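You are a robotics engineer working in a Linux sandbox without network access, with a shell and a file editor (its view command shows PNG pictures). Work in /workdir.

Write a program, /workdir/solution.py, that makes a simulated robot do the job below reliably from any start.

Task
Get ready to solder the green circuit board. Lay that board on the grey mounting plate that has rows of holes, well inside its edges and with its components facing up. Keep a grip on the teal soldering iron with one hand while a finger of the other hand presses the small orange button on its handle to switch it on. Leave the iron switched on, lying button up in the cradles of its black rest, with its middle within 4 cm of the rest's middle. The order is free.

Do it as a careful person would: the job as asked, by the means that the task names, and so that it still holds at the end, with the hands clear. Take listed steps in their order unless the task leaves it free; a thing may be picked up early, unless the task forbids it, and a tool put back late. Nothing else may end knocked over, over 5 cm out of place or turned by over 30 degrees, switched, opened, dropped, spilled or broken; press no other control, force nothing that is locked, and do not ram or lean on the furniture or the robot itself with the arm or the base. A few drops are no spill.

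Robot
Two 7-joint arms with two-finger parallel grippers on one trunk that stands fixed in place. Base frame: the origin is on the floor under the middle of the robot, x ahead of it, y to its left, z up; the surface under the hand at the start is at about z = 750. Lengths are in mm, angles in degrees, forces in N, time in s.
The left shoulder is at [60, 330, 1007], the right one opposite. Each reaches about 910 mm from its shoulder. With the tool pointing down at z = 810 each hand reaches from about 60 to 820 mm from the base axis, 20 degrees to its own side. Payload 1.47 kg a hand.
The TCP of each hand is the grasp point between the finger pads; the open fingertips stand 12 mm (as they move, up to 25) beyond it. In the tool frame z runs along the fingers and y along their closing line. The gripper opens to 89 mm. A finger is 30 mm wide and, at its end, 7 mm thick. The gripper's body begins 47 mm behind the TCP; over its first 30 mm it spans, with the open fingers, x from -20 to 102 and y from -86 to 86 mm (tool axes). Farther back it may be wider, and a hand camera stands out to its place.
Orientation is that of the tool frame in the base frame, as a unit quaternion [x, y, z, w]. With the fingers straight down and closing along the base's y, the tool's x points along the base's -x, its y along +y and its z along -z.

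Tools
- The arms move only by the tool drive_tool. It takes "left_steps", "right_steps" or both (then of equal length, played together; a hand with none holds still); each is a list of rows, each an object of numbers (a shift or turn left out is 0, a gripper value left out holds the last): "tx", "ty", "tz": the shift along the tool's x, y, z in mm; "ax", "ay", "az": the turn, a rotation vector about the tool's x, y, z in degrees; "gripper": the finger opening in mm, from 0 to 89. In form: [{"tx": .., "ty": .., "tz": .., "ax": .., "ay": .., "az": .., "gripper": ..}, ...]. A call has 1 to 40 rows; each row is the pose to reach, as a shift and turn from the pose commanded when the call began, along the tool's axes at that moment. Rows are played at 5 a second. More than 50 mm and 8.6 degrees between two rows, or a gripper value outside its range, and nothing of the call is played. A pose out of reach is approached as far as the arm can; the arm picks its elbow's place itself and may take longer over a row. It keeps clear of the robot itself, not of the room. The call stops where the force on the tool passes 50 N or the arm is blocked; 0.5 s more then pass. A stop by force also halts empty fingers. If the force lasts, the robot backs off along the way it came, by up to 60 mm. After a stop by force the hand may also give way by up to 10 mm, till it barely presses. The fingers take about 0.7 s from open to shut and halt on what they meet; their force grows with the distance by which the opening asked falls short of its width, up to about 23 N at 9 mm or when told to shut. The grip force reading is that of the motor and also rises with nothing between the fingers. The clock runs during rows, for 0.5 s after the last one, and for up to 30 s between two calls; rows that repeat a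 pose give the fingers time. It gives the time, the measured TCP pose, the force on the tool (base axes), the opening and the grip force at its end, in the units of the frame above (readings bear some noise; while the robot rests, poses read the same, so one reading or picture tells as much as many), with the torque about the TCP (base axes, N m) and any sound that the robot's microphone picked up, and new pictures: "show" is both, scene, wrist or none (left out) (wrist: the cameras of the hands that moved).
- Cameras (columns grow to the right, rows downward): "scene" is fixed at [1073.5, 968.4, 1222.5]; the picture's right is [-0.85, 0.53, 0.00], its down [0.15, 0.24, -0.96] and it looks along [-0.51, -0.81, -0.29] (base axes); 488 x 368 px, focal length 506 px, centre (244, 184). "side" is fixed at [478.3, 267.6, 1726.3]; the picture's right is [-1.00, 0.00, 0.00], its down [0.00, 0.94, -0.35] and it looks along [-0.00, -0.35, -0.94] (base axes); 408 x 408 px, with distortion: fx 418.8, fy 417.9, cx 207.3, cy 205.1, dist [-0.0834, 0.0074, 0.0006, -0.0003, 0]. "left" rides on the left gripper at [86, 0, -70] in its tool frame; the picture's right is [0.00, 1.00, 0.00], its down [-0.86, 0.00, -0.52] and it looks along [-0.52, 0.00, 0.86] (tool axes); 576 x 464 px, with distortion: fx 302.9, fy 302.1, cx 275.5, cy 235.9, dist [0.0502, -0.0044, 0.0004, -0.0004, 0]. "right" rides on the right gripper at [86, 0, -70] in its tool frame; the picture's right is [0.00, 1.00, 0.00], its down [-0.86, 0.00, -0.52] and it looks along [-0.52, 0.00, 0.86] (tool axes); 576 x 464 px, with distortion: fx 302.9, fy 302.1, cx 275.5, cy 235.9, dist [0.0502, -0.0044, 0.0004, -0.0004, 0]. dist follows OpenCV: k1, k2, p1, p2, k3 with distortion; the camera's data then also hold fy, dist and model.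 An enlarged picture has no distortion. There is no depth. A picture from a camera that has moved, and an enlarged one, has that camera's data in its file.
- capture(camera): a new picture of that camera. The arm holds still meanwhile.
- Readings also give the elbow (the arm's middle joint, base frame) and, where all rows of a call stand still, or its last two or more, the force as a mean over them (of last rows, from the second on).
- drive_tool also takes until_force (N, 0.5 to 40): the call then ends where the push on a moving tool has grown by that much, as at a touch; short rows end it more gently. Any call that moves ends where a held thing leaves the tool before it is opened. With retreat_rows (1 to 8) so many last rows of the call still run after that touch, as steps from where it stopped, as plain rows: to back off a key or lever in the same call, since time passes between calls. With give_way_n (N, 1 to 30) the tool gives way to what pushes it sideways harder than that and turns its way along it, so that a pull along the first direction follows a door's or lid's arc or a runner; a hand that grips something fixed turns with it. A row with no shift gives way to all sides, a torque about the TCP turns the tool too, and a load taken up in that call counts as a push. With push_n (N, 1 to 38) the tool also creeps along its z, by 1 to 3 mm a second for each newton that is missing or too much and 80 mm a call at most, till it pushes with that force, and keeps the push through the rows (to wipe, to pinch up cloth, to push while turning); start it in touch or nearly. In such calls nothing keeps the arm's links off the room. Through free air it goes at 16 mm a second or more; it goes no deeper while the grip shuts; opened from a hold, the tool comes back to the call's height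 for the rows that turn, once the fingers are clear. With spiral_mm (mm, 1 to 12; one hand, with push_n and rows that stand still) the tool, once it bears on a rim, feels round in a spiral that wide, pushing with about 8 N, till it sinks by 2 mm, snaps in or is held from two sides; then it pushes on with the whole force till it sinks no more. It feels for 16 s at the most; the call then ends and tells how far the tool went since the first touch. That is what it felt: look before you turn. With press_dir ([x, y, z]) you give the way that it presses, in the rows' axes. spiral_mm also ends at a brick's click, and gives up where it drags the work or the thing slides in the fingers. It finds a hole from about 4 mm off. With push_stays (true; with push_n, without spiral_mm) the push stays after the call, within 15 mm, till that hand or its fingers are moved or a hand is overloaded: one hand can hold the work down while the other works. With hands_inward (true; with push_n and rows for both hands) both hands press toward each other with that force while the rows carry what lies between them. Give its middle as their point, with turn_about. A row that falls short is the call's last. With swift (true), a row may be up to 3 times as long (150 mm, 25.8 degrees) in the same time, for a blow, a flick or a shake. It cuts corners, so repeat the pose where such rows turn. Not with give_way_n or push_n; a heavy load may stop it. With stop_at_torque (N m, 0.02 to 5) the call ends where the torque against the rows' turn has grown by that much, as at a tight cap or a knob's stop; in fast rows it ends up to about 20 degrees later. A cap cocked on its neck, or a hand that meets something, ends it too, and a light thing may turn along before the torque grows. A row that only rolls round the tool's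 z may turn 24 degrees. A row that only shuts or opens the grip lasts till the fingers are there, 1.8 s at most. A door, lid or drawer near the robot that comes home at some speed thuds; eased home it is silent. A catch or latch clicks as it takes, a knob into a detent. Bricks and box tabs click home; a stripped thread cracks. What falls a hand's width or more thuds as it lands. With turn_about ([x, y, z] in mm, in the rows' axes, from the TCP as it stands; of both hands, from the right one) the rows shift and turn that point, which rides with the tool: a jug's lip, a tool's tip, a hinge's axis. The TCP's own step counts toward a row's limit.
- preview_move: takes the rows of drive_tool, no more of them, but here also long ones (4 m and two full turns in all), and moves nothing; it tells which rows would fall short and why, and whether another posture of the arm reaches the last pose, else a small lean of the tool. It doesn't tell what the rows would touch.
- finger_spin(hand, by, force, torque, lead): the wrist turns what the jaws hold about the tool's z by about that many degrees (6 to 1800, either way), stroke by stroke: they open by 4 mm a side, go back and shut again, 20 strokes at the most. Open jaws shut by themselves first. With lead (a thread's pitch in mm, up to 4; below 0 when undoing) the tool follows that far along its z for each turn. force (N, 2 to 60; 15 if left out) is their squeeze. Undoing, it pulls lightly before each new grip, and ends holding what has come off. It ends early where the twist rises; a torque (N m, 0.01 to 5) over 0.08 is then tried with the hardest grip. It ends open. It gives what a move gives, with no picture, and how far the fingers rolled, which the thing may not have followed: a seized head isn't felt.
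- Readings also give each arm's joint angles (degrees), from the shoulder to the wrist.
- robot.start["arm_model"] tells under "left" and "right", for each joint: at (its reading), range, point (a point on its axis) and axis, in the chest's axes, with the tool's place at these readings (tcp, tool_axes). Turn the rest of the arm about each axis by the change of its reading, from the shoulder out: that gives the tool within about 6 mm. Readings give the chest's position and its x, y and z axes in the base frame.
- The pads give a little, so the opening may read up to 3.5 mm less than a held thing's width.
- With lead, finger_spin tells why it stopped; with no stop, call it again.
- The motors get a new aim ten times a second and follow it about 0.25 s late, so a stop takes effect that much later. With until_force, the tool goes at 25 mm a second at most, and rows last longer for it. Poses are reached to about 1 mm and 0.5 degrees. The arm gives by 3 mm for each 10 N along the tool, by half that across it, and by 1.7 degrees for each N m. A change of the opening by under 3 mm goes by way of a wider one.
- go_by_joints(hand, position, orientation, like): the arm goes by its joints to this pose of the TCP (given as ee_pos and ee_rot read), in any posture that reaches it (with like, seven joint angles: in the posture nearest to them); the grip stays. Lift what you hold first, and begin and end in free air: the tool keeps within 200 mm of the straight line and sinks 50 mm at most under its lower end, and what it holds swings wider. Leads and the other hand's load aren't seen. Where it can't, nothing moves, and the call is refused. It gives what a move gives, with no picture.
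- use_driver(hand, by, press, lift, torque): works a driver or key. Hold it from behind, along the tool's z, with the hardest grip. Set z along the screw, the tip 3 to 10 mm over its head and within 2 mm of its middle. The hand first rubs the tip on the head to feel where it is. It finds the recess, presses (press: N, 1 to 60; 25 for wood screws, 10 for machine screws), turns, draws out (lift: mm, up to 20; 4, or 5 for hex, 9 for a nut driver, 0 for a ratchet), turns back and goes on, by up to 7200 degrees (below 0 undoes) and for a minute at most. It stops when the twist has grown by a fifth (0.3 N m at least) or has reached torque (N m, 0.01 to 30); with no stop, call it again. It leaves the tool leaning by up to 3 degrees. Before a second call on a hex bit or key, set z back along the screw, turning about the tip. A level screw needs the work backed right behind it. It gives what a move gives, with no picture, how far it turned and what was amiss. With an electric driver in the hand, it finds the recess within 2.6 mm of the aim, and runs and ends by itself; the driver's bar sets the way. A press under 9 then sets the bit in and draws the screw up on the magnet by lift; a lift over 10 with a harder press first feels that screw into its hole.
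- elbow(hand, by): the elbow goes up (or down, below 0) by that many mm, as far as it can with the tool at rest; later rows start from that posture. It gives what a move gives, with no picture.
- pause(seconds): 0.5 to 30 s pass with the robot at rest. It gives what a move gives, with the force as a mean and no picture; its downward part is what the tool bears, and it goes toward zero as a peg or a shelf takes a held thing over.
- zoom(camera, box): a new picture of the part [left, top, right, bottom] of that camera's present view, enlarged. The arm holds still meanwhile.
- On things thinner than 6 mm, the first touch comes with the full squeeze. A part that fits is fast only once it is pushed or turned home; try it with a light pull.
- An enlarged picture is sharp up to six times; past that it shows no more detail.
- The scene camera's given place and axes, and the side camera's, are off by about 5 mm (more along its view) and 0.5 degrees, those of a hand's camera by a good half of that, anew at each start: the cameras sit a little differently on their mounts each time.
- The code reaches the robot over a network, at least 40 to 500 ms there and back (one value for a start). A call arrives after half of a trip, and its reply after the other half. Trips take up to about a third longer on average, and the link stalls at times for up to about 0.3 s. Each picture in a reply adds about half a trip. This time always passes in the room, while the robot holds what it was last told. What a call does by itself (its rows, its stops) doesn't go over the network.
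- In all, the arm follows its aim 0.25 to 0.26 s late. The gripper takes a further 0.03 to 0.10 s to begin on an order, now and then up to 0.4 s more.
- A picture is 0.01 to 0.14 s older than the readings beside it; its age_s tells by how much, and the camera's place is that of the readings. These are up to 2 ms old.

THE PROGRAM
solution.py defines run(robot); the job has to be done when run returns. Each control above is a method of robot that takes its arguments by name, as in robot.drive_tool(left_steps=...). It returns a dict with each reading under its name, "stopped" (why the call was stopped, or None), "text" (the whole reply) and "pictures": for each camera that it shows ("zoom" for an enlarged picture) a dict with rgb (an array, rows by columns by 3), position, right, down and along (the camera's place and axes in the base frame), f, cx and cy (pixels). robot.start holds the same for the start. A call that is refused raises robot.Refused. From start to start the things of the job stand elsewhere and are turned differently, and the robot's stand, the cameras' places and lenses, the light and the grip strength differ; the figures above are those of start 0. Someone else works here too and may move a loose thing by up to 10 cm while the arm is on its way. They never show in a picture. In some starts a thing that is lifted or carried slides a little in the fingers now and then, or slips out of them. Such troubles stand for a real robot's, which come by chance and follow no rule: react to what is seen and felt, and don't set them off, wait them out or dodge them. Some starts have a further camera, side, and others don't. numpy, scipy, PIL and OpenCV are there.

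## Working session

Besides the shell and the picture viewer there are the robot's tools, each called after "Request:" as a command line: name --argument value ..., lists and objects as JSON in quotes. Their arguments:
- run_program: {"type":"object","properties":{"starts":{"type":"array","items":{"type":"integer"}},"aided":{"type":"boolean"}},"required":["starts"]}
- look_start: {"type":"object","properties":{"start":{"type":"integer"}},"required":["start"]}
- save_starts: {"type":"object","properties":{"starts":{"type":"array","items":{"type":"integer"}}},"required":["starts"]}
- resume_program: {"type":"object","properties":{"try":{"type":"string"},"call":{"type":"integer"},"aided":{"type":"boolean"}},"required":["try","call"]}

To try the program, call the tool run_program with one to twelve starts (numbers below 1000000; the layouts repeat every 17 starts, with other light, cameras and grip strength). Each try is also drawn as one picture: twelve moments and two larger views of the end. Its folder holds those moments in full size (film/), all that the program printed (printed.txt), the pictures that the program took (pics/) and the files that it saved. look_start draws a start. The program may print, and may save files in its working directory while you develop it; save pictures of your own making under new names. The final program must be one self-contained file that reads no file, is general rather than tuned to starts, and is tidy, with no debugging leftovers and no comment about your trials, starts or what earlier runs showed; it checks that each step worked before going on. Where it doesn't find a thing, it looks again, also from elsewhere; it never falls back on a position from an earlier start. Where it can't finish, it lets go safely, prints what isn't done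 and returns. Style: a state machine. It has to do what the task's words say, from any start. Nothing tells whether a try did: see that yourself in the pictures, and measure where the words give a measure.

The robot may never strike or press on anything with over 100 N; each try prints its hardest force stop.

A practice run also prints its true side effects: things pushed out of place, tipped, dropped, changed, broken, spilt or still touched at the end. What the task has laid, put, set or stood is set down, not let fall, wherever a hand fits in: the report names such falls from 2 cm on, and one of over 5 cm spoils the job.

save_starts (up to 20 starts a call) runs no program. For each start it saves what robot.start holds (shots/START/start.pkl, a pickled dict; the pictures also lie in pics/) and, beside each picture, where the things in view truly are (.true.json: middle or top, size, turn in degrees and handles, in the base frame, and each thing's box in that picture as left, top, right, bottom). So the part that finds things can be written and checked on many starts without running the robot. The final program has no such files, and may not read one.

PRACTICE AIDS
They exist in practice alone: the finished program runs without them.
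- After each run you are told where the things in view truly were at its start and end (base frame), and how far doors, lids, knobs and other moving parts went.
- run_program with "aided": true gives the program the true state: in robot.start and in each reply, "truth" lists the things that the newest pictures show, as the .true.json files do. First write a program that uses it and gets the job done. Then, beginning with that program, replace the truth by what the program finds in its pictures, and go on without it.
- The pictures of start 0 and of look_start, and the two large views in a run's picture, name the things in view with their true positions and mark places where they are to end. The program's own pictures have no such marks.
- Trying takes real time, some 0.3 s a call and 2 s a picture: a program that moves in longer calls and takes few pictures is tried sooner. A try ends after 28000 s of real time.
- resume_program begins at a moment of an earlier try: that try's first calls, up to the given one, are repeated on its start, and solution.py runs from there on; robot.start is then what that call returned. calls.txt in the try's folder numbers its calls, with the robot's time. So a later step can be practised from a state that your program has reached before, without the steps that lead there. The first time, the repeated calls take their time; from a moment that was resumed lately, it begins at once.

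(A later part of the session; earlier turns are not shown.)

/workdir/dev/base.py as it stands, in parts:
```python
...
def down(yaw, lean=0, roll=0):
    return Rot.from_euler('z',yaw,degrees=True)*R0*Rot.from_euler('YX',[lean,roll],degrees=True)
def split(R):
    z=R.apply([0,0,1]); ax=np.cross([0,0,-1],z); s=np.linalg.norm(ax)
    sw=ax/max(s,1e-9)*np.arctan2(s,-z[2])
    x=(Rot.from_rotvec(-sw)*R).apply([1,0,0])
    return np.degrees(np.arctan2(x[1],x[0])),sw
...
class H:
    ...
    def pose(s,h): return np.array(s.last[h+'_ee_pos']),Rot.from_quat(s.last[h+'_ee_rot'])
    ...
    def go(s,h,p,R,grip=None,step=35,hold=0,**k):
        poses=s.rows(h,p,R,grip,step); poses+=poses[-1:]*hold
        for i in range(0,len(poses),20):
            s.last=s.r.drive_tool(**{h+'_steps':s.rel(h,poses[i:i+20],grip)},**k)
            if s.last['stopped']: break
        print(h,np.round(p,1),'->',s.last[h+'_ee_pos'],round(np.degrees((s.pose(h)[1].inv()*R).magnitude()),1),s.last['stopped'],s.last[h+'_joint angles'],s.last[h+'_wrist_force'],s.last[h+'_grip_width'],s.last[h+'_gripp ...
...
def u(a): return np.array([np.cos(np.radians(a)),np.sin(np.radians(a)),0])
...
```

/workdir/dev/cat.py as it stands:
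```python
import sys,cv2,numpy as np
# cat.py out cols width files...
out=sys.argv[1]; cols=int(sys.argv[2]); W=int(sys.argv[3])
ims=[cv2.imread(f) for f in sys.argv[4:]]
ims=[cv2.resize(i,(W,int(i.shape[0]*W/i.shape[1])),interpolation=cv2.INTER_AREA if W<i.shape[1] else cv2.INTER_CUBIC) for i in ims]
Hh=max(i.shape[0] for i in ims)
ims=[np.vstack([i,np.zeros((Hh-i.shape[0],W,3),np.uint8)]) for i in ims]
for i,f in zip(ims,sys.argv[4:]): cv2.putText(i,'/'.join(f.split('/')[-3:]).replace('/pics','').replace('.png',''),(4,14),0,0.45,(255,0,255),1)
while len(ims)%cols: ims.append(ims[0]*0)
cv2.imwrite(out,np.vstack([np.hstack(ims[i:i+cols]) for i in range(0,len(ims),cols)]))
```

Request:
run_program --starts '[0]' --aided true

```text
start 0: the program ran to its end; ended at 167 s after 108 calls; force stops 0; side effects: none; picture: runs/005_start0/film.png
truly, at the start (base frame, mm): circuit board middle [438.0, 175.0, 760.0], turned -90.0 degrees; mounting plate top [726.0, 53.0, 766.0], turned -90.0 degrees; soldering iron middle [418.0, -267.0, 759.0], turned 158.0 degrees; soldering iron button middle [440.0, -212.0, 769.0], slid to -0.0 (shut 0.0, open 2.0); iron rest top [608.0, -210.0, 770.0], turned -90.0 degrees; iron rest middle [620.0, -210.0, 767.0], turned -90.0 degrees; nut middle [475.0, -465.0, 754.0], turned -90.0 degrees; washer middle [520.0, -470.0, 751.0], turned -90.0 degrees; bolt middle [400.0, -470.0, 759.0], turned -10.0 degrees; upper door latch middle [829.0, -315.0, 934.0], turned to 0.0 degrees (shut 0.0, open 90.0); nut middle [485.0, -495.0, 754.0], turned -70.0 degrees; washer middle [540.0, -500.0, 751.0], turned -90.0 degrees; bolt middle [390.0, -505.0, 759.0], turned 7.0 degrees; mounting plate middle [726.0, 53.0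, 758.0], turned -90.0 degrees; supply lead middle [670.0, -482.0, 753.0]; supply lead middle [711.0, -467.0, 753.0]
truly, at the end (base frame, mm): circuit board middle [438.0, 175.0, 760.0], turned -90.0 degrees; mounting plate top [726.0, 53.0, 766.0], turned -90.0 degrees; soldering iron middle [627.0, -211.0, 779.0], turned -90.0 degrees; soldering iron button middle [567.0, -211.0, 789.0], slid to -0.0 (shut 0.0, open 2.0); iron rest top [608.0, -209.0, 770.0], turned -90.0 degrees; iron rest middle [620.0, -209.0, 767.0], turned -90.0 degrees; barrel plug middle [793.0, -153.0, 755.0], turned -100.0 degrees; upper door latch middle [829.0, -315.0, 934.0], turned to 0.0 degrees (shut 0.0, open 90.0); washer middle [520.0, -470.0, 751.0], turned -90.0 degrees; nut middle [475.0, -465.0, 754.0], turned -90.0 degrees; lower door latch middle [829.0, -315.0, 781.0], turned to -0.0 degrees (shut 0.0, open 90.0); washer middle [540.0, -500.0, 751.0], turned -90.0 degrees; supply lead middle [670.0, -482.0, 753.0]; nut middle [485.0, -495.0, 754.0], turned -70.0 degrees; supply lead middle [711.0, -467.0, 753.0]; bolt middle [400.0, -470.0, 759.0], turned -10.0 degrees
truly, parts that move: soldering iron button slides from 0 (shut) to 2 (open) mm: -0 at the start, -0 to 1.5 on the way, -0 at the end; upper door latch turns from 0 (shut) to 90 (open) degrees: 0 at the start, 0 to 0 on the way, 0 at the end; test disc turns from 0 (shut) to 360 (open) degrees: -0 at the start, -0 to -0 on the way, -0 at the end; computer power button slides from 0 (shut) to 2 (open) mm: -0 at the start, -0 to -0 on the way, -0 at the end; down arrow key slides from 0 (shut) to 4 (open) mm: -0 at the start, -0 to -0 on the way, -0 at the end; left arrow key slides from 0 (shut) to 4 (open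) mm: -0 at the start, -0 to -0 on the way, -0 at the end; right arrow key slides from 0 (shut) to 4 (open) mm: -0 at the start, -0 to -0 on the way, -0 at the end; right ctrl key slides from 0 (shut) to 4 (open) mm: -0 at the start, -0 to -0 on the way, -0 at the end
[-0.3, 0.1, -1.2] 17.9 23.0
right [ 620.5 -208.5  795.8] -> [620.1, -209.8, 800.4] 0.3 stopped in row 17 (right hand): the force on the tool changed by as much as was asked; the commanded pose now lies on the row's line, as far along as the tool got [19.3, 36.7, -9.5, 92.9, 8.4, 58.7, 6.4] [-0.4, 0.2, 0.5] 17.9 22.5
[0.01, 0.0, -0.02]
right [ 620.5 -208.   816.8] -> [620.1, -207.9, 816.9] 0.4 None [19.5, 35.8, -9.6, 91.4, 8.0, 61.6, 7.0] [-0.3, 0.2, -0.8] 17.9 22.9
right [ 620.5 -208.   795.8] -> [621.6, -207.5, 812.6] 0.3 stopped in row 6 (right hand): the force on the tool changed by as much as was asked; the commanded pose now lies on the row's line, as far along as the tool got [19.4, 36.4, -9.5, 91.1, 8.1, 61.2, 6.9] [-0.5, 0.1, 0.3] 17.9 23.0
[-0.01, -0.04, 0.04]
right [ 620.5 -207.5  816.8] -> [620.2, -207.0, 816.4] 0.3 None [19.3, 35.6, -9.4, 91.9, 8.3, 61.0, 6.7] [-0.4, -0.2, -0.9] 17.9 22.5
right [ 620.5 -207.5  795.8] -> [620.5, -207.2, 814.0] 0.3 stopped in row 3 (right hand): the force on the tool changed by as much as was asked; the commanded pose now lies on the row's line, as far along as the tool got [19.2, 35.9, -9.4, 91.8, 8.4, 60.8, 6.6] [0.8, -0.2, 0.2] 17.9 22.8
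[0.0, 0.03, -0.02]
right [ 620.5 -207.   816.8] -> [619.9, -205.6, 817.0] 0.4 None [19.8, 35.6, -9.6, 91.8, 7.7, 61.0, 7.4] [0.1, 0.8, -1.2] 17.9 22.9
right [ 620.5 -207.   795.8] -> [620.2, -206.8, 813.9] 0.3 stopped in row 4 (right hand): the force on the tool changed by as much as was asked; the commanded pose now lies on the row's line, as far along as the tool got [19.4, 36.1, -9.4, 91.4, 8.0, 61.3, 7.0] [-0.1, 0.0, 1.3] 17.9 23.1
[0.01, 0.03, -0.02]
right [ 620.5 -210.   816.8] -> [619.0, -209.8, 815.6] 0.5 None [19.3, 35.0, -9.5, 92.9, 8.0, 60.1, 6.7] [0.6, 0.7, -1.0] 17.9 22.8
right [ 620.5 -210.   795.8] -> [621.5, -210.6, 799.8] 0.2 stopped in row 17 (right hand): the force on the tool changed by as much as was asked; the commanded pose now lies on the row's line, as far along as the tool got [18.9, 37.2, -9.3, 92.1, 8.2, 59.3, 6.5] [-0.9, 0.4, 0.6] 17.9 23.2
[0.02, 0.01, -0.03]
right [ 621.5 -210.6  799.8] -> [621.5, -210.6, 799.8] 0.0 None [18.9, 37.2, -9.3, 92.1, 8.2, 59.3, 6.5] [-0.2, -0.2, -0.4] 45.1 0.0
right [ 621.5 -210.6  859.8] -> [624.2, -209.8, 858.7] 0.1 None [19.0, 33.0, -9.6, 88.6, 7.2, 66.8, 7.3] [0.2, 0.0, 0.6] 45.1 0.1
right [ 561.5 -210.6  899.8] -> [561.9, -212.7, 902.5] 0.2 None [21.3, 18.5, -9.9, 103.0, 5.1, 66.9, 9.4] [-0.4, 0.3, 0.0] 88.7 0.1
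```

```bash
cd /workdir; R=$(ls -d runs/* | tail -1); cat $R/printed.txt | sed 's/stopped in row.*tool got/STOP/' | sed -E 's/\[(-?[0-9.]+, ){6}-?[0-9.]+\]//' | cut -c1-230; python3 dev/cat.py dev/v.png 4 440 $(ls $R/pics/*.png | tail -n +5)
```

```text
left [400 400 950] -> [399.4, 399.7, 951.7] 0.3 None  [-0.8, -0.3, -0.6] 0.0 17.6
right [ 450 -300  900] -> [450.3, -299.5, 899.5] 0.3 None  [-0.1, 0.2, 0.0] 88.8 0.0
0.2 [[0.0, 0.0, 0.2], [-1.0, 0.7, 0.2], [-0.4, -0.9, 0.4], [-0.4, -0.8, 1.2], [0.1, 0.0, 1.3], [0.0, 0.0, 1.0], [1.0, -0.3, 1.3], [1.0, -0.3, 1.1], [1.0, -0.3, 1.3], [-0.2, 0.3, 1.1]]
0.5 [[0.1, -0.1, -0.6], [0.2, -0.1, -1.0], [0.2, -0.1, -0.5], [0.9, 0.9, -1.1], [0.8, 0.7, -1.4], [0.7, 0.8, -1.1], [0.1, 0.1, -1.5], [0.2, -0.2, -1.0], [1.0, -0.6, -0.4], [1.0, -0.6, -0.8]]
1 [[-0.8, 0.5, 0.9], [-0.7, 0.8, 1.0], [-0.9, -0.3, 0.8], [-0.4, 0.6, 0.7], [-0.5, 0.6, 0.7], [-0.5, 0.7, 1.1], [-0.5, 0.6, 0.8], [-0.6, 0.8, 1.2], [-0.6, 0.6, 0.9], [0.1, 0.2, 1.1]]
3 [[0.3, -0.1, -0.3], [-0.3, -0.9, -1.3], [-1.0, -0.3, -1.3], [-1.1, -0.4, -1.4], [-1.0, -0.3, -2.0], [-0.6, -0.4, -0.9], [-0.2, -0.4, -1.5], [-1.2, 0.2, -1.2], [-0.9, 0.4, -1.2], [-0.8, 0.2, -1.2]]
10 [[0.2, 0.4, 1.1], [-0.3, -0.6, 0.9], [-1.0, -0.2, 0.2], [-0.5, -0.5, 0.4], [-1.7, 0.3, -0.7], [0.8, 0.1, -0.5], [0.0, 0.5, 0.3], [0.1, 0.8, 0.6], [-1.0, 0.3, -0.5], [-0.1, -0.5, -0.9]]
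right [ 420.1 -261.9  808.8] -> [420.2, -260.9, 810.9] 0.4 None  [-0.6, 0.5, -0.4] 45.0 0.1
right [ 420.1 -261.9  778.8] -> [420.0, -262.1, 777.7] 0.2 None  [0.1, 0.1, -0.4] 45.0 0.1
right [ 420.1 -261.9  778.8] -> [420.0, -262.2, 778.9] 0.2 None  [0.1, -0.2, -0.4] 17.9 22.9
button in tool [-52.55527143  -0.12017527  16.29923975]
right [ 420.1 -261.9  816.8] -> [419.2, -261.3, 817.6] 0.0 None  [-0.4, 0.8, -0.4] 17.9 23.0
right [460. -80. 817.] -> [462.1, -80.3, 815.2] 0.3 None  [0.0, 1.0, -1.1] 17.9 23.4
left [462.5  47.8 866.9] -> [464.1, 47.6, 864.1] 0.4 None  [-0.4, 0.1, 0.0] 0.0 18.3
left [462.5   7.8 841.9] -> [462.0, 9.0, 842.3] 0.4 None  [-0.5, 0.7, -0.3] 0.0 17.9
left [462.5 -12.2 832.9] -> [463.0, -12.2, 833.1] 0.5 None  [0.0, -0.1, -0.1] 0.0 17.8
left [462.5 -12.2 828.9] -> [462.4, -12.8, 829.9] 0.3 None  [-0.2, 0.3, 0.2] 0.0 17.7
[-0.02, 0.03, -0.04] [462.2, -80.4, 815.3] ['left_mean force: [-0.06, -0.03, -0.17]', 'right_mean force: [0.13, -0.03, -0.59]']
left [462.5 -12.2 828.2] -> [463.0, -12.2, 828.5] 0.4 None  [-0.2, 0.4, -0.2] 0.0 18.0
[-0.04, 0.02, 0.01] [462.2, -80.4, 815.3] ['left_mean force: [0.0, -0.31, 0.11]', 'right_mean force: [0.05, -0.23, -0.53]']
left [462.5 -12.2 827.5] -> [462.4, -12.3, 827.4] 0.3 None  [-0.3, -0.2, 0.8] 0.0 18.0
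[-0.02, 0.02, 0.01] [462.2, -80.4, 815.3] ['left_mean force: [-0.14, 0.09, 0.06]', 'right_mean force: [0.16, 0.12, -0.54]']
left [462.5 -12.2 826.8] -> [462.6, -13.2, 826.7] 0.2 None  [0.4, 0.2, 0.2] 0.0 18.6
[-0.05, 0.0, 0.03] [462.2, -80.3, 815.3] ['left_mean force: [0.18, 0.03, 0.06]', 'right_mean force: [-0.06, -0.13, -0.89]']
left [462.5 -12.2 826.1] -> [461.8, -12.0, 826.1] 0.2 None  [-0.3, 1.0, 0.7] 0.0 17.8
[-0.06, 0.03, 0.01] [462.2, -80.4, 815.2] ['left_mean force: [0.28, -0.52, 0.59]', 'right_mean force: [0.03, 0.08, -1.21]']
left [462.5 -12.2 825.4] -> [461.8, -11.7, 825.4] 0.2 None  [0.1, -0.4, 0.5] 0.0 17.9
[-0.06, 0.02, 0.01] [462.2, -80.4, 815.0] ['left_mean force: [0.0, -0.19, 0.77]', 'right_mean force: [0.23, -0.09, -1.56]']
left [462.5 -12.2 824.7] -> [462.7, -12.2, 825.6] 0.3 None  [-0.6, -1.1, 0.2] 0.0 17.6
[-0.08, 0.0, 0.01] [462.2, -80.4, 815.1] ['left_mean force: [-0.24, -0.02, 0.68]', 'right_mean force: [0.0, -0.13, -1.48]']
left [462.5 -12.2 824. ] -> [462.6, -12.0, 823.9] 0.5 None  [-0.2, 0.8, 0.4] 0.0 17.2
[-0.11, 0.0, -0.02] [462.0, -80.6, 814.4] ['left_mean force: [-0.44, 0.02, 1.86]', 'right_mean force: [0.39, -0.17, -2.5]', 'heard: click']
left [462.5 -12.2 823.3] -> [462.8, -12.0, 824.6] 0.4 None  [0.1, -1.0, 2.7] 0.0 17.8
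[-0.11, -0.04, 0.04] [462.1, -80.6, 814.8] ['left_mean force: [-0.12, -0.4, 1.29]', 'right_mean force: [-0.14, 0.7, -2.01]']
left [462.5 -12.2 822.6] -> [462.8, -12.4, 823.3] 0.6 None  [-2.0, 1.1, 4.1] 0.0 18.2
[-0.3, 0.0, -0.05] [462.2, -80.7, 814.0] ['left_mean force: [-1.11, 0.02, 4.12]', 'right_mean force: [1.21, 0.08, -4.95]']
left [462.5 -12.2 821.9] -> [463.0, -12.3, 822.6] 0.5 None  [0.1, -0.4, 5.5] 0.0 17.5
[-0.4, -0.03, -0.03] [462.1, -80.6, 813.2] ['left_mean force: [-0.8, -0.09, 5.88]', 'right_mean force: [0.79, -0.03, -6.72]']
left [462.5 -12.2 821.2] -> [463.3, -12.1, 820.8] 0.4 None  [0.1, -0.6, 6.2] 0.0 18.0
[-0.44, 0.0, -0.07] [462.2, -80.6, 813.1] ['left_mean force: [-0.82, 0.04, 6.84]', 'right_mean force: [0.82, -0.16, -7.53]']
left [462.5  -7.2 834.9] -> [461.4, -6.4, 830.8] 0.4 None  [0.2, -0.3, -0.5] 0.0 17.8
left [462.5  87.8 886.9] -> [462.1, 86.4, 887.2] 0.2 None  [0.0, 0.1, 0.1] 0.0 18.1
left [400 400 950] -> [400.2, 403.7, 950.4] 0.3 None  [0.5, -0.4, -0.6] 0.0 18.2
right [ 560.5 -210.   822.8] -> [559.6, -210.6, 824.4] 0.4 None  [-0.6, 0.2, -0.8] 17.9 22.9
right [ 620.5 -213.   816.8] -> [619.8, -211.4, 815.4] 0.4 None  [-0.9, -0.3, -0.7] 17.9 22.8
right [ 620.5 -213.   795.8] -> [620.0, -212.4, 814.1] 0.3 STOP  [-0.6, 1.1, 0.7] 17.9 22.9
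[-0.02, 0.06, 0.01]
right [ 620.5 -212.5  816.8] -> [620.7, -212.9, 817.1] 0.6 None  [-0.8, 0.2, -1.9] 17.9 22.1
right [ 620.5 -212.5  795.8] -> [621.1, -213.0, 814.1] 0.3 STOP  [-0.6, 0.6, -0.2] 17.9 23.3
[-0.02, 0.03, 0.0]
right [ 620.5 -212.   816.8] -> [620.5, -212.1, 817.5] 0.5 None  [0.4, 0.7, -1.1] 17.9 22.7
right [ 620.5 -212.   795.8] -> [620.8, -212.0, 814.1] 0.4 STOP  [-0.5, 0.5, -1.2] 17.9 23.3
[-0.02, -0.03, 0.0]
right [ 620.5 -211.5  816.8] -> [619.4, -211.5, 817.0] 0.4 None  [-0.2, -0.3, -1.0] 17.9 23.0
right [ 620.5 -211.5  795.8] -> [621.4, -211.0, 800.4] 0.2 STOP  [1.2, 0.1, 0.4] 17.9 23.1
[0.0, 0.04, 0.0]
right [ 620.5 -211.   816.8] -> [620.8, -211.2, 816.3] 0.3 None  [0.2, 0.5, -0.7] 17.9 23.0
right [ 620.5 -211.   795.8] -> [620.0, -211.7, 800.1] 0.4 STOP  [-0.5, -0.2, -0.6] 17.9 23.1
[0.03, 0.02, 0.0]
right [ 620.5 -209.   816.8] -> [620.7, -208.3, 817.0] 0.2 None  [-0.4, 0.5, -0.1] 17.9 22.9
right [ 620.5 -209.   795.8] -> [620.1, -207.9, 814.0] 0.3 STOP  [0.6, 0.2, 0.4] 17.9 23.4
[0.04, 0.04, -0.02]
right [ 620.5 -208.5  816.8] -> [621.1, -209.2, 816.3] 0.3 None  [-0.3, 0.1, -1.2] 17.9 23.0
right [ 620.5 -208.5  795.8] -> [620.1, -209.8, 800.4] 0.3 STOP  [-0.4, 0.2, 0.5] 17.9 22.5
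[0.01, 0.0, -0.02]
right [ 620.5 -208.   816.8] -> [620.1, -207.9, 816.9] 0.4 None  [-0.3, 0.2, -0.8] 17.9 22.9
right [ 620.5 -208.   795.8] -> [621.6, -207.5, 812.6] 0.3 STOP  [-0.5, 0.1, 0.3] 17.9 23.0
[-0.01, -0.04, 0.04]
right [ 620.5 -207.5  816.8] -> [620.2, -207.0, 816.4] 0.3 None  [-0.4, -0.2, -0.9] 17.9 22.5
right [ 620.5 -207.5  795.8] -> [620.5, -207.2, 814.0] 0.3 STOP  [0.8, -0.2, 0.2] 17.9 22.8
[0.0, 0.03, -0.02]
right [ 620.5 -207.   816.8] -> [619.9, -205.6, 817.0] 0.4 None  [0.1, 0.8, -1.2] 17.9 22.9
right [ 620.5 -207.   795.8] -> [620.2, -206.8, 813.9] 0.3 STOP  [-0.1, 0.0, 1.3] 17.9 23.1
[0.01, 0.03, -0.02]
right [ 620.5 -210.   816.8] -> [619.0, -209.8, 815.6] 0.5 None  [0.6, 0.7, -1.0] 17.9 22.8
right [ 620.5 -210.   795.8] -> [621.5, -210.6, 799.8] 0.2 STOP  [-0.9, 0.4, 0.6] 17.9 23.2
[0.02, 0.01, -0.03]
right [ 621.5 -210.6  799.8] -> [621.5, -210.6, 799.8] 0.0 None  [-0.2, -0.2, -0.4] 45.1 0.0
right [ 621.5 -210.6  859.8] -> [624.2, -209.8, 858.7] 0.1 None  [0.2, 0.0, 0.6] 45.1 0.1
right [ 561.5 -210.6  899.8] -> [561.9, -212.7, 902.5] 0.2 None  [-0.4, 0.3, 0.0] 88.7 0.1
```

View /workdir/dev/v.png

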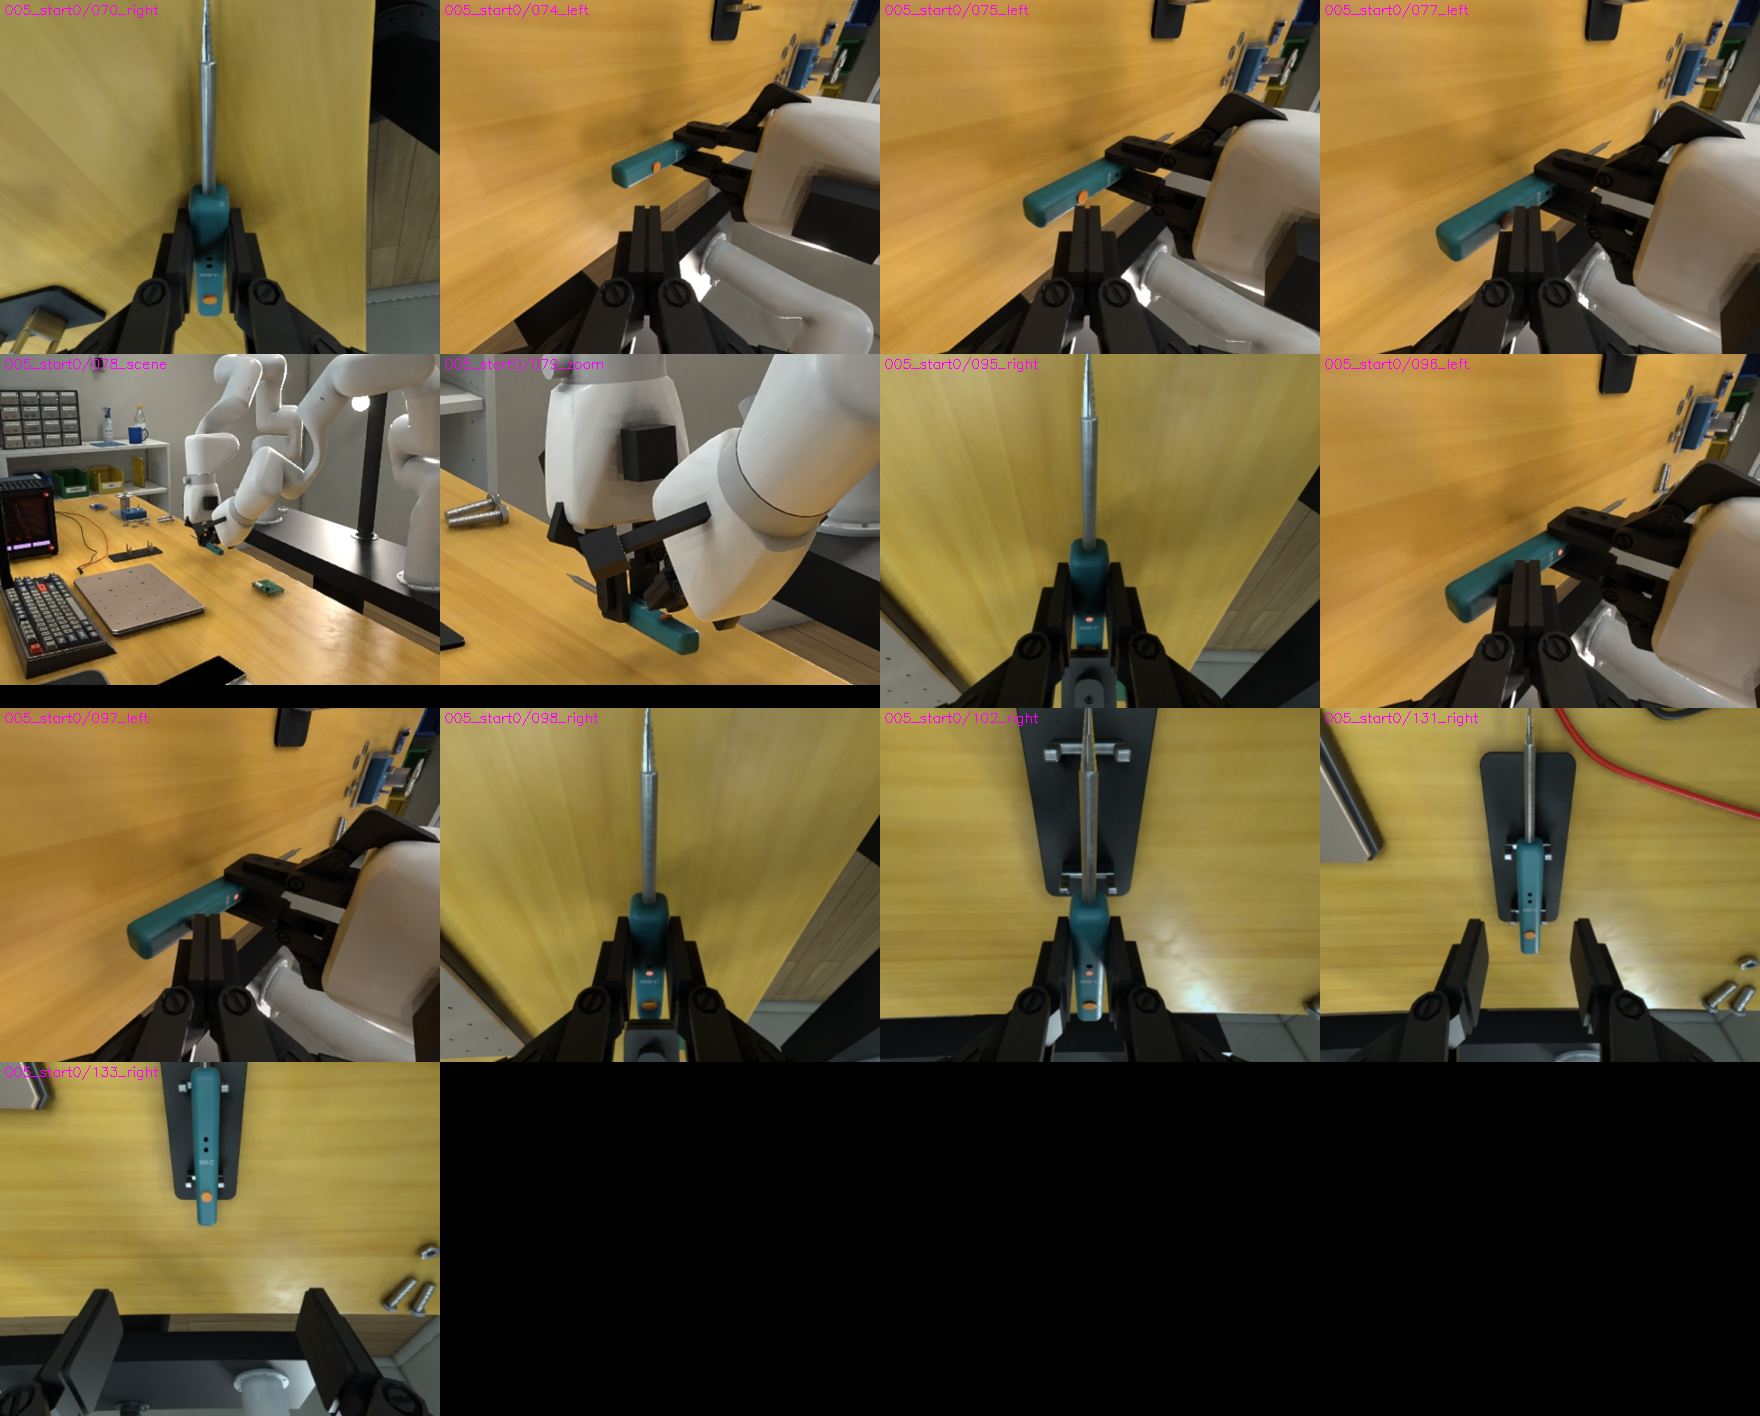

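```bash
cd /workdir; sed -n '62,110p' runs/005_start0/calls.txt | tr '\n' ';'; cat dev/base.py > solution.py; cat >> solution.py <<'E'
def run(robot):
    for i in range(60):
        r=robot.zoom(camera='right',box=[235,310,315,400])
        im=r['pictures']['zoom']['rgb'].astype(int)
        H_=im.shape[0]; sub=im[:int(H_*.62)]
        print(r.get('time'),int(((sub[...,0]>sub[...,1]+50)&(sub[...,0]>150)).sum()),int(((sub[...,1]>sub[...,2]+50)&(sub[...,1]>sub[...,0]+30)).sum()),end=' | ')
        r=robot.pause(seconds=0.5 if i<12 else 3.3)
        print(r['time'],[l for l in r['text'].split('\n') if 'heard' in l])
E
```

```text
62 93.0 s drive_tool;63 93.1 s capture;64 93.3 s zoom;65 94.8 s drive_tool;66 96.2 s drive_tool;67 97.6 s drive_tool;68 99.0 s drive_tool;69 100.4 s drive_tool;70 101.8 s drive_tool;71 103.2 s drive_tool;72 104.7 s drive_tool;73 106.1 s drive_tool;74 107.5 s drive_tool;75 108.9 s drive_tool;76 110.3 s drive_tool;77 110.4 s capture;78 110.6 s capture;79 112.3 s drive_tool;80 112.4 s capture;81 114.3 s drive_tool;82 117.1 s drive_tool;83 120.6 s drive_tool;84 123.0 s drive_tool;85 124.5 s drive_tool;86 125.7 s drive_tool;87 127.2 s drive_tool;88 128.4 s drive_tool;89 130.1 s drive_tool;90 131.3 s drive_tool;91 135.2 s drive_tool;92 136.6 s drive_tool;93 140.6 s drive_tool;94 142.0 s drive_tool;95 143.5 s drive_tool;96 144.7 s drive_tool;97 148.7 s drive_tool;98 150.1 s drive_tool;99 151.9 s drive_tool;100 153.1 s drive_tool;101 154.4 s drive_tool;102 155.7 s drive_tool;103 157.2 s drive_tool;104 158.4 s drive_tool;105 162.4 s drive_tool;106 164.3 s drive_tool;107 165.5 s drive_tool;108 166.9 s drive_tool;
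```

Request:
resume_program --try "runs/005_start0" --call 81

```text
start 0: the program ran to its end; ended at 324 s after 120 calls; force stops 0; side effects: soldering iron is still touched; picture: runs/006_start0/film.png
truly, at the start (base frame, mm): circuit board middle [438.0, 175.0, 760.0], turned -90.0 degrees; mounting plate top [726.0, 53.0, 766.0], turned -90.0 degrees; soldering iron middle [418.0, -267.0, 759.0], turned 158.0 degrees; soldering iron button middle [440.0, -212.0, 769.0], slid to -0.0 (shut 0.0, open 2.0); iron rest top [608.0, -210.0, 770.0], turned -90.0 degrees; iron rest middle [620.0, -210.0, 767.0], turned -90.0 degrees; nut middle [475.0, -465.0, 754.0], turned -90.0 degrees; washer middle [520.0, -470.0, 751.0], turned -90.0 degrees; bolt middle [400.0, -470.0, 759.0], turned -10.0 degrees; upper door latch middle [829.0, -315.0, 934.0], turned to 0.0 degrees (shut 0.0, open 90.0); nut middle [485.0, -495.0, 754.0], turned -70.0 degrees; washer middle [540.0, -500.0, 751.0], turned -90.0 degrees; bolt middle [390.0, -505.0, 759.0], turned 7.0 degrees; mounting plate middle [726.0, 53.0, 758.0], turned -90.0 degrees; supply lead middle [670.0, -482.0, 753.0]; supply lead middle [711.0, -467.0, 753.0]
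truly, at the end (base frame, mm): circuit board middle [438.0, 175.0, 760.0], turned -90.0 degrees; mounting plate top [726.0, 53.0, 766.0], turned -90.0 degrees; soldering iron middle [462.0, -86.0, 796.0], turned 180.0 degrees; soldering iron button middle [462.0, -26.0, 804.0], slid to -0.0 (shut 0.0, open 2.0); iron rest top [608.0, -210.0, 770.0], turned -90.0 degrees; iron rest middle [620.0, -210.0, 767.0], turned -90.0 degrees; mounting plate middle [726.0, 53.0, 758.0], turned -90.0 degrees; barrel plug middle [793.0, -153.0, 755.0], turned -100.0 degrees; bolt middle [400.0, -470.0, 759.0], turned -10.0 degrees; down arrow key middle [872.0, -87.0, 780.0], slid to -0.0 (shut 0.0, open 4.0); left arrow key middle [872.0, -68.0, 780.0], slid to -0.0 (shut 0.0, open 4.0); right arrow key middle [872.0, -106.0, 780.0], slid to -0.0 (shut 0.0, open 4.0); right ctrl key middle [872.0, -41.0, 780.0], slid to -0.0 (shut 0.0, open 4.0); menu key middle [872.0, -18.0, 780.0], slid to -0.0 (shut 0.0, open 4.0); system key middle [872.0, 6.0, 780.0], slid to -0.0 (shut 0.0, open 4.0); space key middle [871.0, 101.0, 781.0], slid to -0.0 (shut 0.0, open 4.0)
truly, parts that move: soldering iron button slides from 0 (shut) to 2 (open) mm: -0 at the start, -0 to 1.5 on the way, -0 at the end; upper door latch turns from 0 (shut) to 90 (open) degrees: 0 at the start, 0 to 0 on the way, 0 at the end; test disc turns from 0 (shut) to 360 (open) degrees: -0 at the start, -0 to -0 on the way, -0 at the end; down arrow key slides from 0 (shut) to 4 (open) mm: -0 at the start, -0 to -0 on the way, -0 at the end; left arrow key slides from 0 (shut) to 4 (open) mm: -0 at the start, -0 to -0 on the way, -0 at the end; right arrow key slides from 0 (shut) to 4 (open) mm: -0 at the start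, -0 to -0 on the way, -0 at the end; right ctrl key slides from 0 (shut) to 4 (open) mm: -0 at the start, -0 to -0 on the way, -0 at the end; menu key slides from 0 (shut) to 4 (open) mm: -0 at the start, -0 to -0 on the way, -0 at the end
None 0 684 | 114.7 []
None 0 755 | 116.0 []
None 0 0 | 117.2 []
None 0 779 | 118.5 []
None 0 0 | 119.8 []
None 0 797 | 121.1 []
None 0 0 | 122.3 []
None 0 742 | 123.6 []
None 0 1 | 124.9 []
None 0 1 | 126.2 []
None 0 0 | 127.4 []
None 0 0 | 128.7 []
None 0 579 | 132.8 []
None 0 50 | 136.8 []
None 0 64 | 140.9 []
None 0 764 | 145.0 []
None 0 775 | 149.1 []
None 0 33 | 153.1 []
None 0 59 | 157.2 []
None 0 786 | 161.3 []
None 0 703 | 165.3 []
None 0 41 | 169.4 []
None 0 47 | 173.5 []
None 0 726 | 177.6 []
None 0 756 | 181.6 []
None 0 707 | 185.7 []
None 0 34 | 189.8 []
None 0 46 | 193.8 []
None 0 56 | 197.9 []
None 0 72 | 202.0 []
None 0 51 | 206.1 []
None 0 780 | 210.1 []
None 0 759 | 214.2 []
None 0 57 | 218.3 []
None 0 52 | 222.3 []
None 0 654 | 226.6 []
None 0 785 | 230.6 []
None 0 49 | 234.7 []
None 0 178 | 238.8 []
None 0 784 | 242.8 []
None 0 632 | 246.9 []
None 0 63 | 251.0 []
None 0 57 | 255.0 []
None 0 54 | 259.1 []
None 0 732 | 263.2 []
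None 0 747 | 267.3 []
None 0 618 | 271.3 []
None 0 51 | 275.4 []
None 0 69 | 279.5 []
None 0 37 | 283.5 []
None 0 62 | 287.6 []
None 0 53 | 291.7 []
None 0 51 | 295.8 []
None 0 41 | 299.9 []
None 0 47 | 303.9 []
None 0 727 | 308.0 []
None 0 724 | 312.1 []
None 0 752 | 316.1 []
None 0 64 | 320.2 []
None 0 65 | 324.3 []
```

```bash
cd /workdir; R=$(ls -d runs/* | tail -1); echo $R; cat $R/printed.txt | tr '\n' ';' | sed 's/None //g; s/ \[\]//g'; python3 dev/cat.py dev/v.png 12 130 $(ls $R/pics/*zoom.png | tail -n 60)
```

```text
runs/006_start0
0 684 | 114.7;0 755 | 116.0;0 0 | 117.2;0 779 | 118.5;0 0 | 119.8;0 797 | 121.1;0 0 | 122.3;0 742 | 123.6;0 1 | 124.9;0 1 | 126.2;0 0 | 127.4;0 0 | 128.7;0 579 | 132.8;0 50 | 136.8;0 64 | 140.9;0 764 | 145.0;0 775 | 149.1;0 33 | 153.1;0 59 | 157.2;0 786 | 161.3;0 703 | 165.3;0 41 | 169.4;0 47 | 173.5;0 726 | 177.6;0 756 | 181.6;0 707 | 185.7;0 34 | 189.8;0 46 | 193.8;0 56 | 197.9;0 72 | 202.0;0 51 | 206.1;0 780 | 210.1;0 759 | 214.2;0 57 | 218.3;0 52 | 222.3;0 654 | 226.6;0 785 | 230.6;0 49 | 234.7;0 178 | 238.8;0 784 | 242.8;0 632 | 246.9;0 63 | 251.0;0 57 | 255.0;0 54 | 259.1;0 732 | 263.2;0 747 | 267.3;0 618 | 271.3;0 51 | 275.4;0 69 | 279.5;0 37 | 283.5;0 62 | 287.6;0 53 | 291.7;0 51 | 295.8;0 41 | 299.9;0 47 | 303.9;0 727 | 308.0;0 724 | 312.1;0 752 | 316.1;0 64 | 320.2;0 65 | 324.3;
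```

View /workdir/dev/v.png

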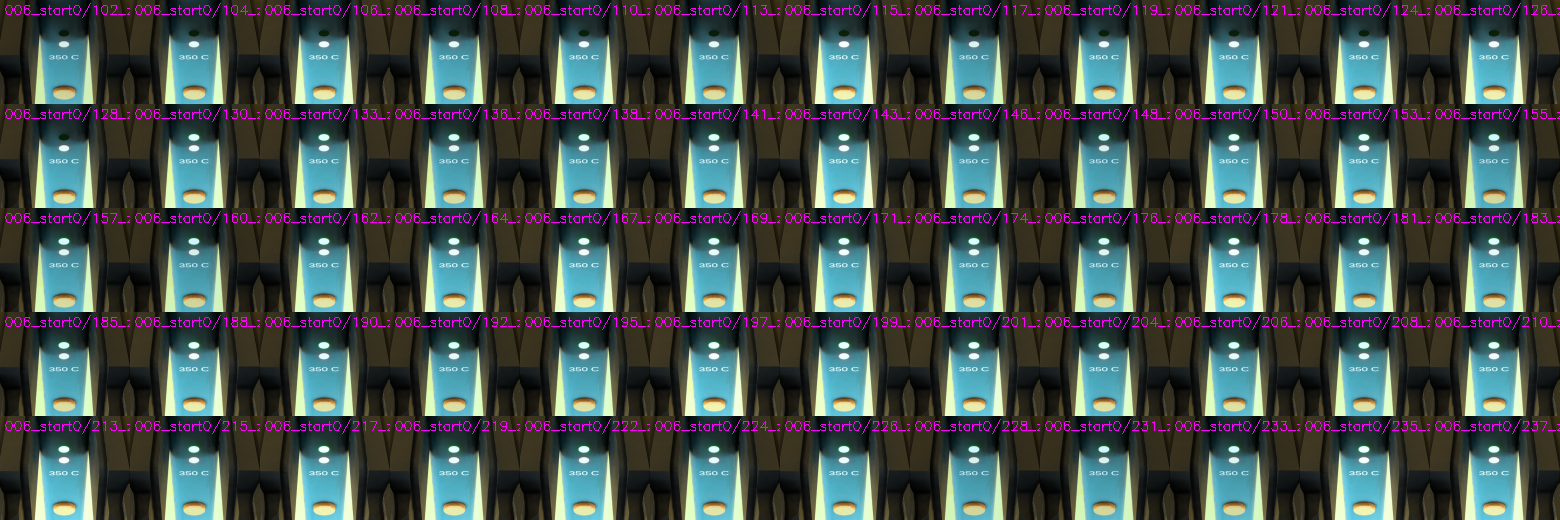

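```bash
cd /workdir; cat dev/base.py > solution.py; cat >> solution.py <<'E'
def run(robot):
    h=H(robot); L=-8
    def snap(r,tag):
        print(tag,r['time'],[l for l in r['text'].split('\n') if 'heard' in l]); robot.zoom(camera='right',box=[195,240,355,420])
    R=down(0,L); C=np.array([608,-210,770.]); G=C+u(0)*9+Z*4-R.apply([0,0,25])
    for dy in (-3,-2.5,-2,-1.5,-1,0):
        snap(h.go('right',G+Z*18+u(90)*dy,R,step=10,hold=2),'up')
        snap(h.go('right',G-Z*3+u(90)*dy,R,step=1.2,until_force=2),'down')
    p,R=h.pose('right')
    snap(robot.pause(seconds=5),'wait')
    snap(h.go('right',p,R,45,hold=3),'open')
    snap(h.go('right',p+Z*10,R,hold=1),'up')
    snap(h.go('right',p+Z*60,R,hold=1),'up')
    snap(robot.pause(seconds=5),'wait')
    snap(robot.pause(seconds=25),'wait')
E
```

```text
(no output)
```

Request:
resume_program --try "runs/005_start0" --call 83

```text
start 0: the program ran to its end; ended at 184 s after 36 calls; force stops 0; side effects: none; picture: runs/007_start0/film.png
truly, at the start (base frame, mm): circuit board middle [438.0, 175.0, 760.0], turned -90.0 degrees; mounting plate top [726.0, 53.0, 766.0], turned -90.0 degrees; soldering iron middle [418.0, -267.0, 759.0], turned 158.0 degrees; soldering iron button middle [440.0, -212.0, 769.0], slid to -0.0 (shut 0.0, open 2.0); iron rest top [608.0, -210.0, 770.0], turned -90.0 degrees; iron rest middle [620.0, -210.0, 767.0], turned -90.0 degrees; nut middle [475.0, -465.0, 754.0], turned -90.0 degrees; washer middle [520.0, -470.0, 751.0], turned -90.0 degrees; bolt middle [400.0, -470.0, 759.0], turned -10.0 degrees; upper door latch middle [829.0, -315.0, 934.0], turned to 0.0 degrees (shut 0.0, open 90.0); nut middle [485.0, -495.0, 754.0], turned -70.0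 degrees; washer middle [540.0, -500.0, 751.0], turned -90.0 degrees; bolt middle [390.0, -505.0, 759.0], turned 7.0 degrees; mounting plate middle [726.0, 53.0, 758.0], turned -90.0 degrees; supply lead middle [670.0, -482.0, 753.0]; supply lead middle [711.0, -467.0, 753.0]
truly, at the end (base frame, mm): circuit board middle [438.0, 175.0, 760.0], turned -90.0 degrees; mounting plate top [726.0, 53.0, 766.0], turned -90.0 degrees; soldering iron middle [625.0, -211.0, 786.0], turned -90.0 degrees; soldering iron button middle [566.0, -218.0, 794.0], slid to -0.0 (shut 0.0, open 2.0); iron rest top [608.0, -210.0, 770.0], turned -90.0 degrees; iron rest middle [620.0, -210.0, 767.0], turned -90.0 degrees; barrel plug middle [793.0, -153.0, 755.0], turned -100.0 degrees; upper door latch middle [829.0, -315.0, 934.0], turned to 0.0 degrees (shut 0.0, open 90.0); lower door latch middle [829.0, -315.0, 781.0], turned to -0.0 degrees (shut 0.0, open 90.0); right arrow key middle [872.0, -106.0, 780.0], slid to -0.0 (shut 0.0, open 4.0); down arrow key middle [872.0, -87.0, 780.0], slid to -0.0 (shut 0.0, open 4.0); supply lead middle [711.0, -467.0, 753.0]; supply lead middle [670.0, -482.0, 753.0]; mounting plate middle [726.0, 53.0, 758.0], turned -90.0 degrees; left arrow key middle [872.0, -68.0, 780.0], slid to -0.0 (shut 0.0, open 4.0); washer middle [520.0, -470.0, 751.0], turned -90.0 degrees
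truly, parts that move: soldering iron button slides from 0 (shut) to 2 (open) mm: -0 at the start, -0 to -0 on the way, -0 at the end; upper door latch turns from 0 (shut) to 90 (open) degrees: 0 at the start, 0 to 0 on the way, 0 at the end; down arrow key slides from 0 (shut) to 4 (open) mm: -0 at the start, -0 to -0 on the way, -0 at the end; left arrow key slides from 0 (shut) to 4 (open) mm: -0 at the start, -0 to -0 on the way, -0 at the end; right arrow key slides from 0 (shut) to 4 (open) mm: -0 at the start, -0 to -0 on the way, -0 at the end; right ctrl key slides from 0 (shut) to 4 (open) mm: -0 at the start, -0 to -0 on the way, -0 at the end; menu key slides from 0 (shut) to 4 (open) mm: -0 at the start, -0 to -0 on the way, -0 at the end; lower door latch turns from 0 (shut) to 90 (open) degrees: -0 at the start, -0 to -0 on the way, -0 at the end
ht hand): the force on the tool changed by as much as was asked; the commanded pose now lies on the row's line, as far along as the tool got [19.6, 35.7, -10.5, 92.2, 8.9, 60.5, 5.7] [0.3, -0.5, 0.6] 17.9 23.0
down 127.0 []
right [ 620.5 -212.   816.8] -> [620.3, -213.4, 817.2] 0.4 None [19.6, 35.7, -10.5, 91.6, 8.8, 61.8, 5.8] [0.5, 0.2, -0.2] 17.9 22.9
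up 128.3 []
right [ 620.5 -212.   795.8] -> [620.9, -211.9, 812.9] 0.4 stopped in row 5 (right hand): the force on the tool changed by as much as was asked; the commanded pose now lies on the row's line, as far along as the tool got [19.6, 36.2, -10.4, 91.5, 8.9, 61.3, 5.9] [0.3, 1.8, -1.0] 17.9 22.7
down 130.2 []
right [ 620.5 -211.5  816.8] -> [620.1, -211.9, 817.6] 0.5 None [19.9, 35.3, -10.5, 92.2, 8.4, 61.0, 5.9] [0.3, -0.2, -0.4] 17.9 22.5
up 131.6 []
right [ 620.5 -211.5  795.8] -> [621.1, -210.5, 799.9] 0.3 stopped in row 17 (right hand): the force on the tool changed by as much as was asked; the commanded pose now lies on the row's line, as far along as the tool got [19.8, 37.1, -10.2, 92.4, 8.8, 59.0, 6.2] [1.1, 0.4, 0.5] 17.9 23.1
down 135.8 []
right [ 620.5 -211.   816.8] -> [620.8, -212.2, 816.2] 0.2 None [19.5, 35.7, -10.3, 91.8, 8.7, 61.3, 6.0] [-1.0, -0.1, -1.2] 17.9 23.1
up 137.4 []
right [ 620.5 -211.   795.8] -> [620.8, -212.4, 813.5] 0.2 stopped in row 5 (right hand): the force on the tool changed by as much as was asked; the commanded pose now lies on the row's line, as far along as the tool got [19.4, 36.0, -10.2, 91.8, 8.7, 61.0, 6.0] [0.9, -0.6, 0.0] 17.9 23.2
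down 139.2 []
right [ 620.5 -210.   816.8] -> [620.6, -209.7, 816.8] 0.4 None [19.9, 35.4, -10.3, 92.2, 8.4, 60.8, 6.6] [-0.4, -0.5, -0.3] 17.9 23.2
up 140.6 []
right [ 620.5 -210.   795.8] -> [620.1, -208.5, 813.9] 0.3 stopped in row 6 (right hand): the force on the tool changed by as much as was asked; the commanded pose now lies on the row's line, as far along as the tool got [20.0, 35.7, -10.2, 92.3, 8.5, 60.5, 6.6] [0.3, -0.9, 0.4] 17.9 22.7
down 142.5 []
wait 148.2 []
right [ 620.1 -208.5  813.9] -> [620.0, -208.5, 813.9] 0.0 None [20.0, 35.7, -10.2, 92.3, 8.5, 60.5, 6.6] [0.1, 0.1, 0.6] 45.0 0.0
open 150.0 []
right [ 620.1 -208.5  823.9] -> [620.0, -209.4, 823.6] 0.0 None [19.9, 34.8, -10.3, 91.9, 8.3, 61.6, 6.7] [0.2, 0.7, -0.4] 45.0 0.1
up 151.2 []
right [ 620.1 -208.5  873.9] -> [618.8, -208.0, 874.2] 0.1 None [20.1, 30.9, -10.6, 89.4, 7.3, 68.0, 7.6] [-0.5, 0.1, 0.0] 45.0 0.0
up 152.6 []
wait 158.3 []
wait 184.1 []
```

```bash
cd /workdir; R=$(ls -d runs/* | tail -1); echo $R; grep -v '^right' $R/printed.txt | tr '\n' ';' ; python3 dev/cat.py dev/v.png 6 260 $(ls $R/pics/*zoom.png | tail -n 18)
```

```text
runs/007_start0
up 122.0 [];down 123.7 [];up 125.1 [];down 127.0 [];up 128.3 [];down 130.2 [];up 131.6 [];down 135.8 [];up 137.4 [];down 139.2 [];up 140.6 [];down 142.5 [];wait 148.2 [];open 150.0 [];up 151.2 [];up 152.6 [];wait 158.3 [];wait 184.1 [];
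```

View /workdir/dev/v.png

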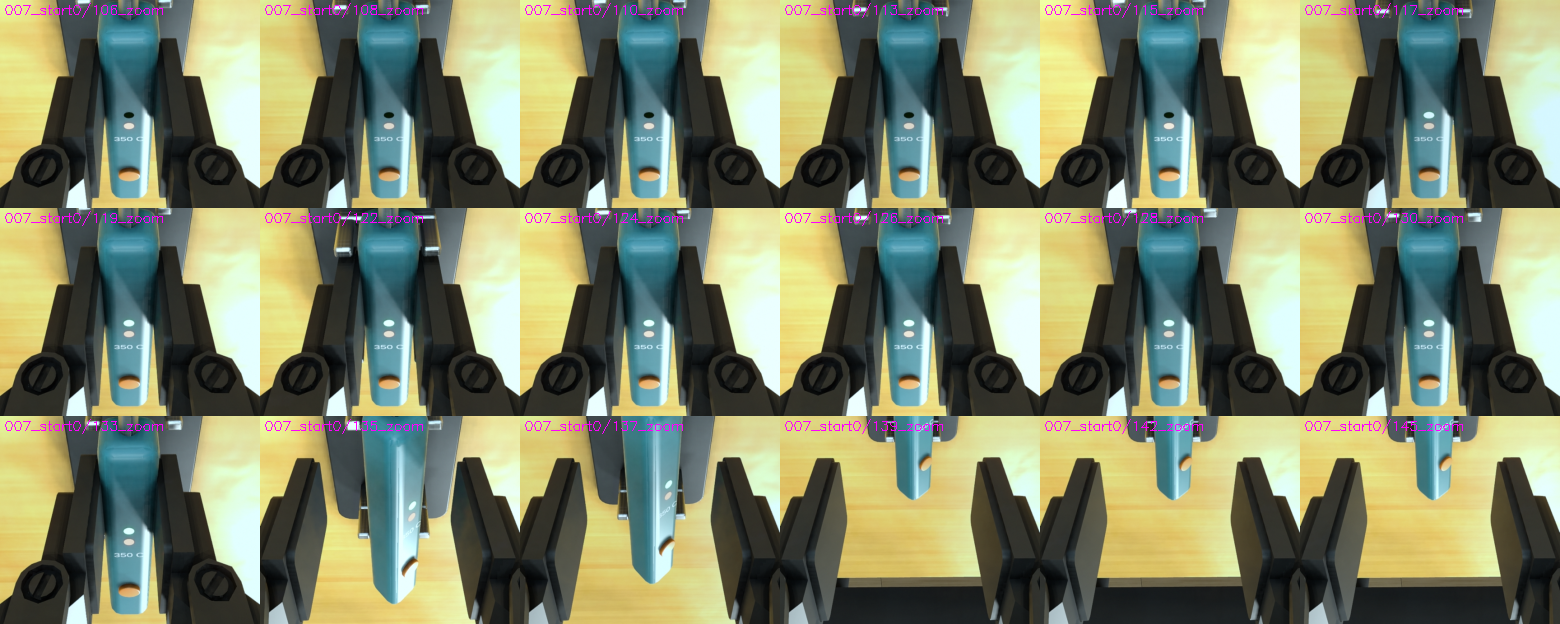

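```bash
cd /workdir; cat dev/base.py > solution.py; cat >> solution.py <<'E'
def run(robot):
    h=H(robot); L=-8
    def snap(r,tag):
        print(tag,r['time'],[l for l in r['text'].split('\n') if 'heard' in l]); robot.capture(camera='right')
    snap(robot.pause(seconds=0.5),'wait')
    p,R=h.pose('right')
    snap(h.go('right',p,R,45,hold=3),'open')
    snap(h.go('right',p+Z*10,R,hold=1),'up')
    snap(h.go('right',p+Z*60,R,hold=1),'up')
    snap(robot.pause(seconds=5),'wait')
    snap(robot.pause(seconds=25),'wait')
    snap(h.go('right',p+Z*70,R,hold=1,show='wrist'),'up')
E
```

```text
(no output)
```

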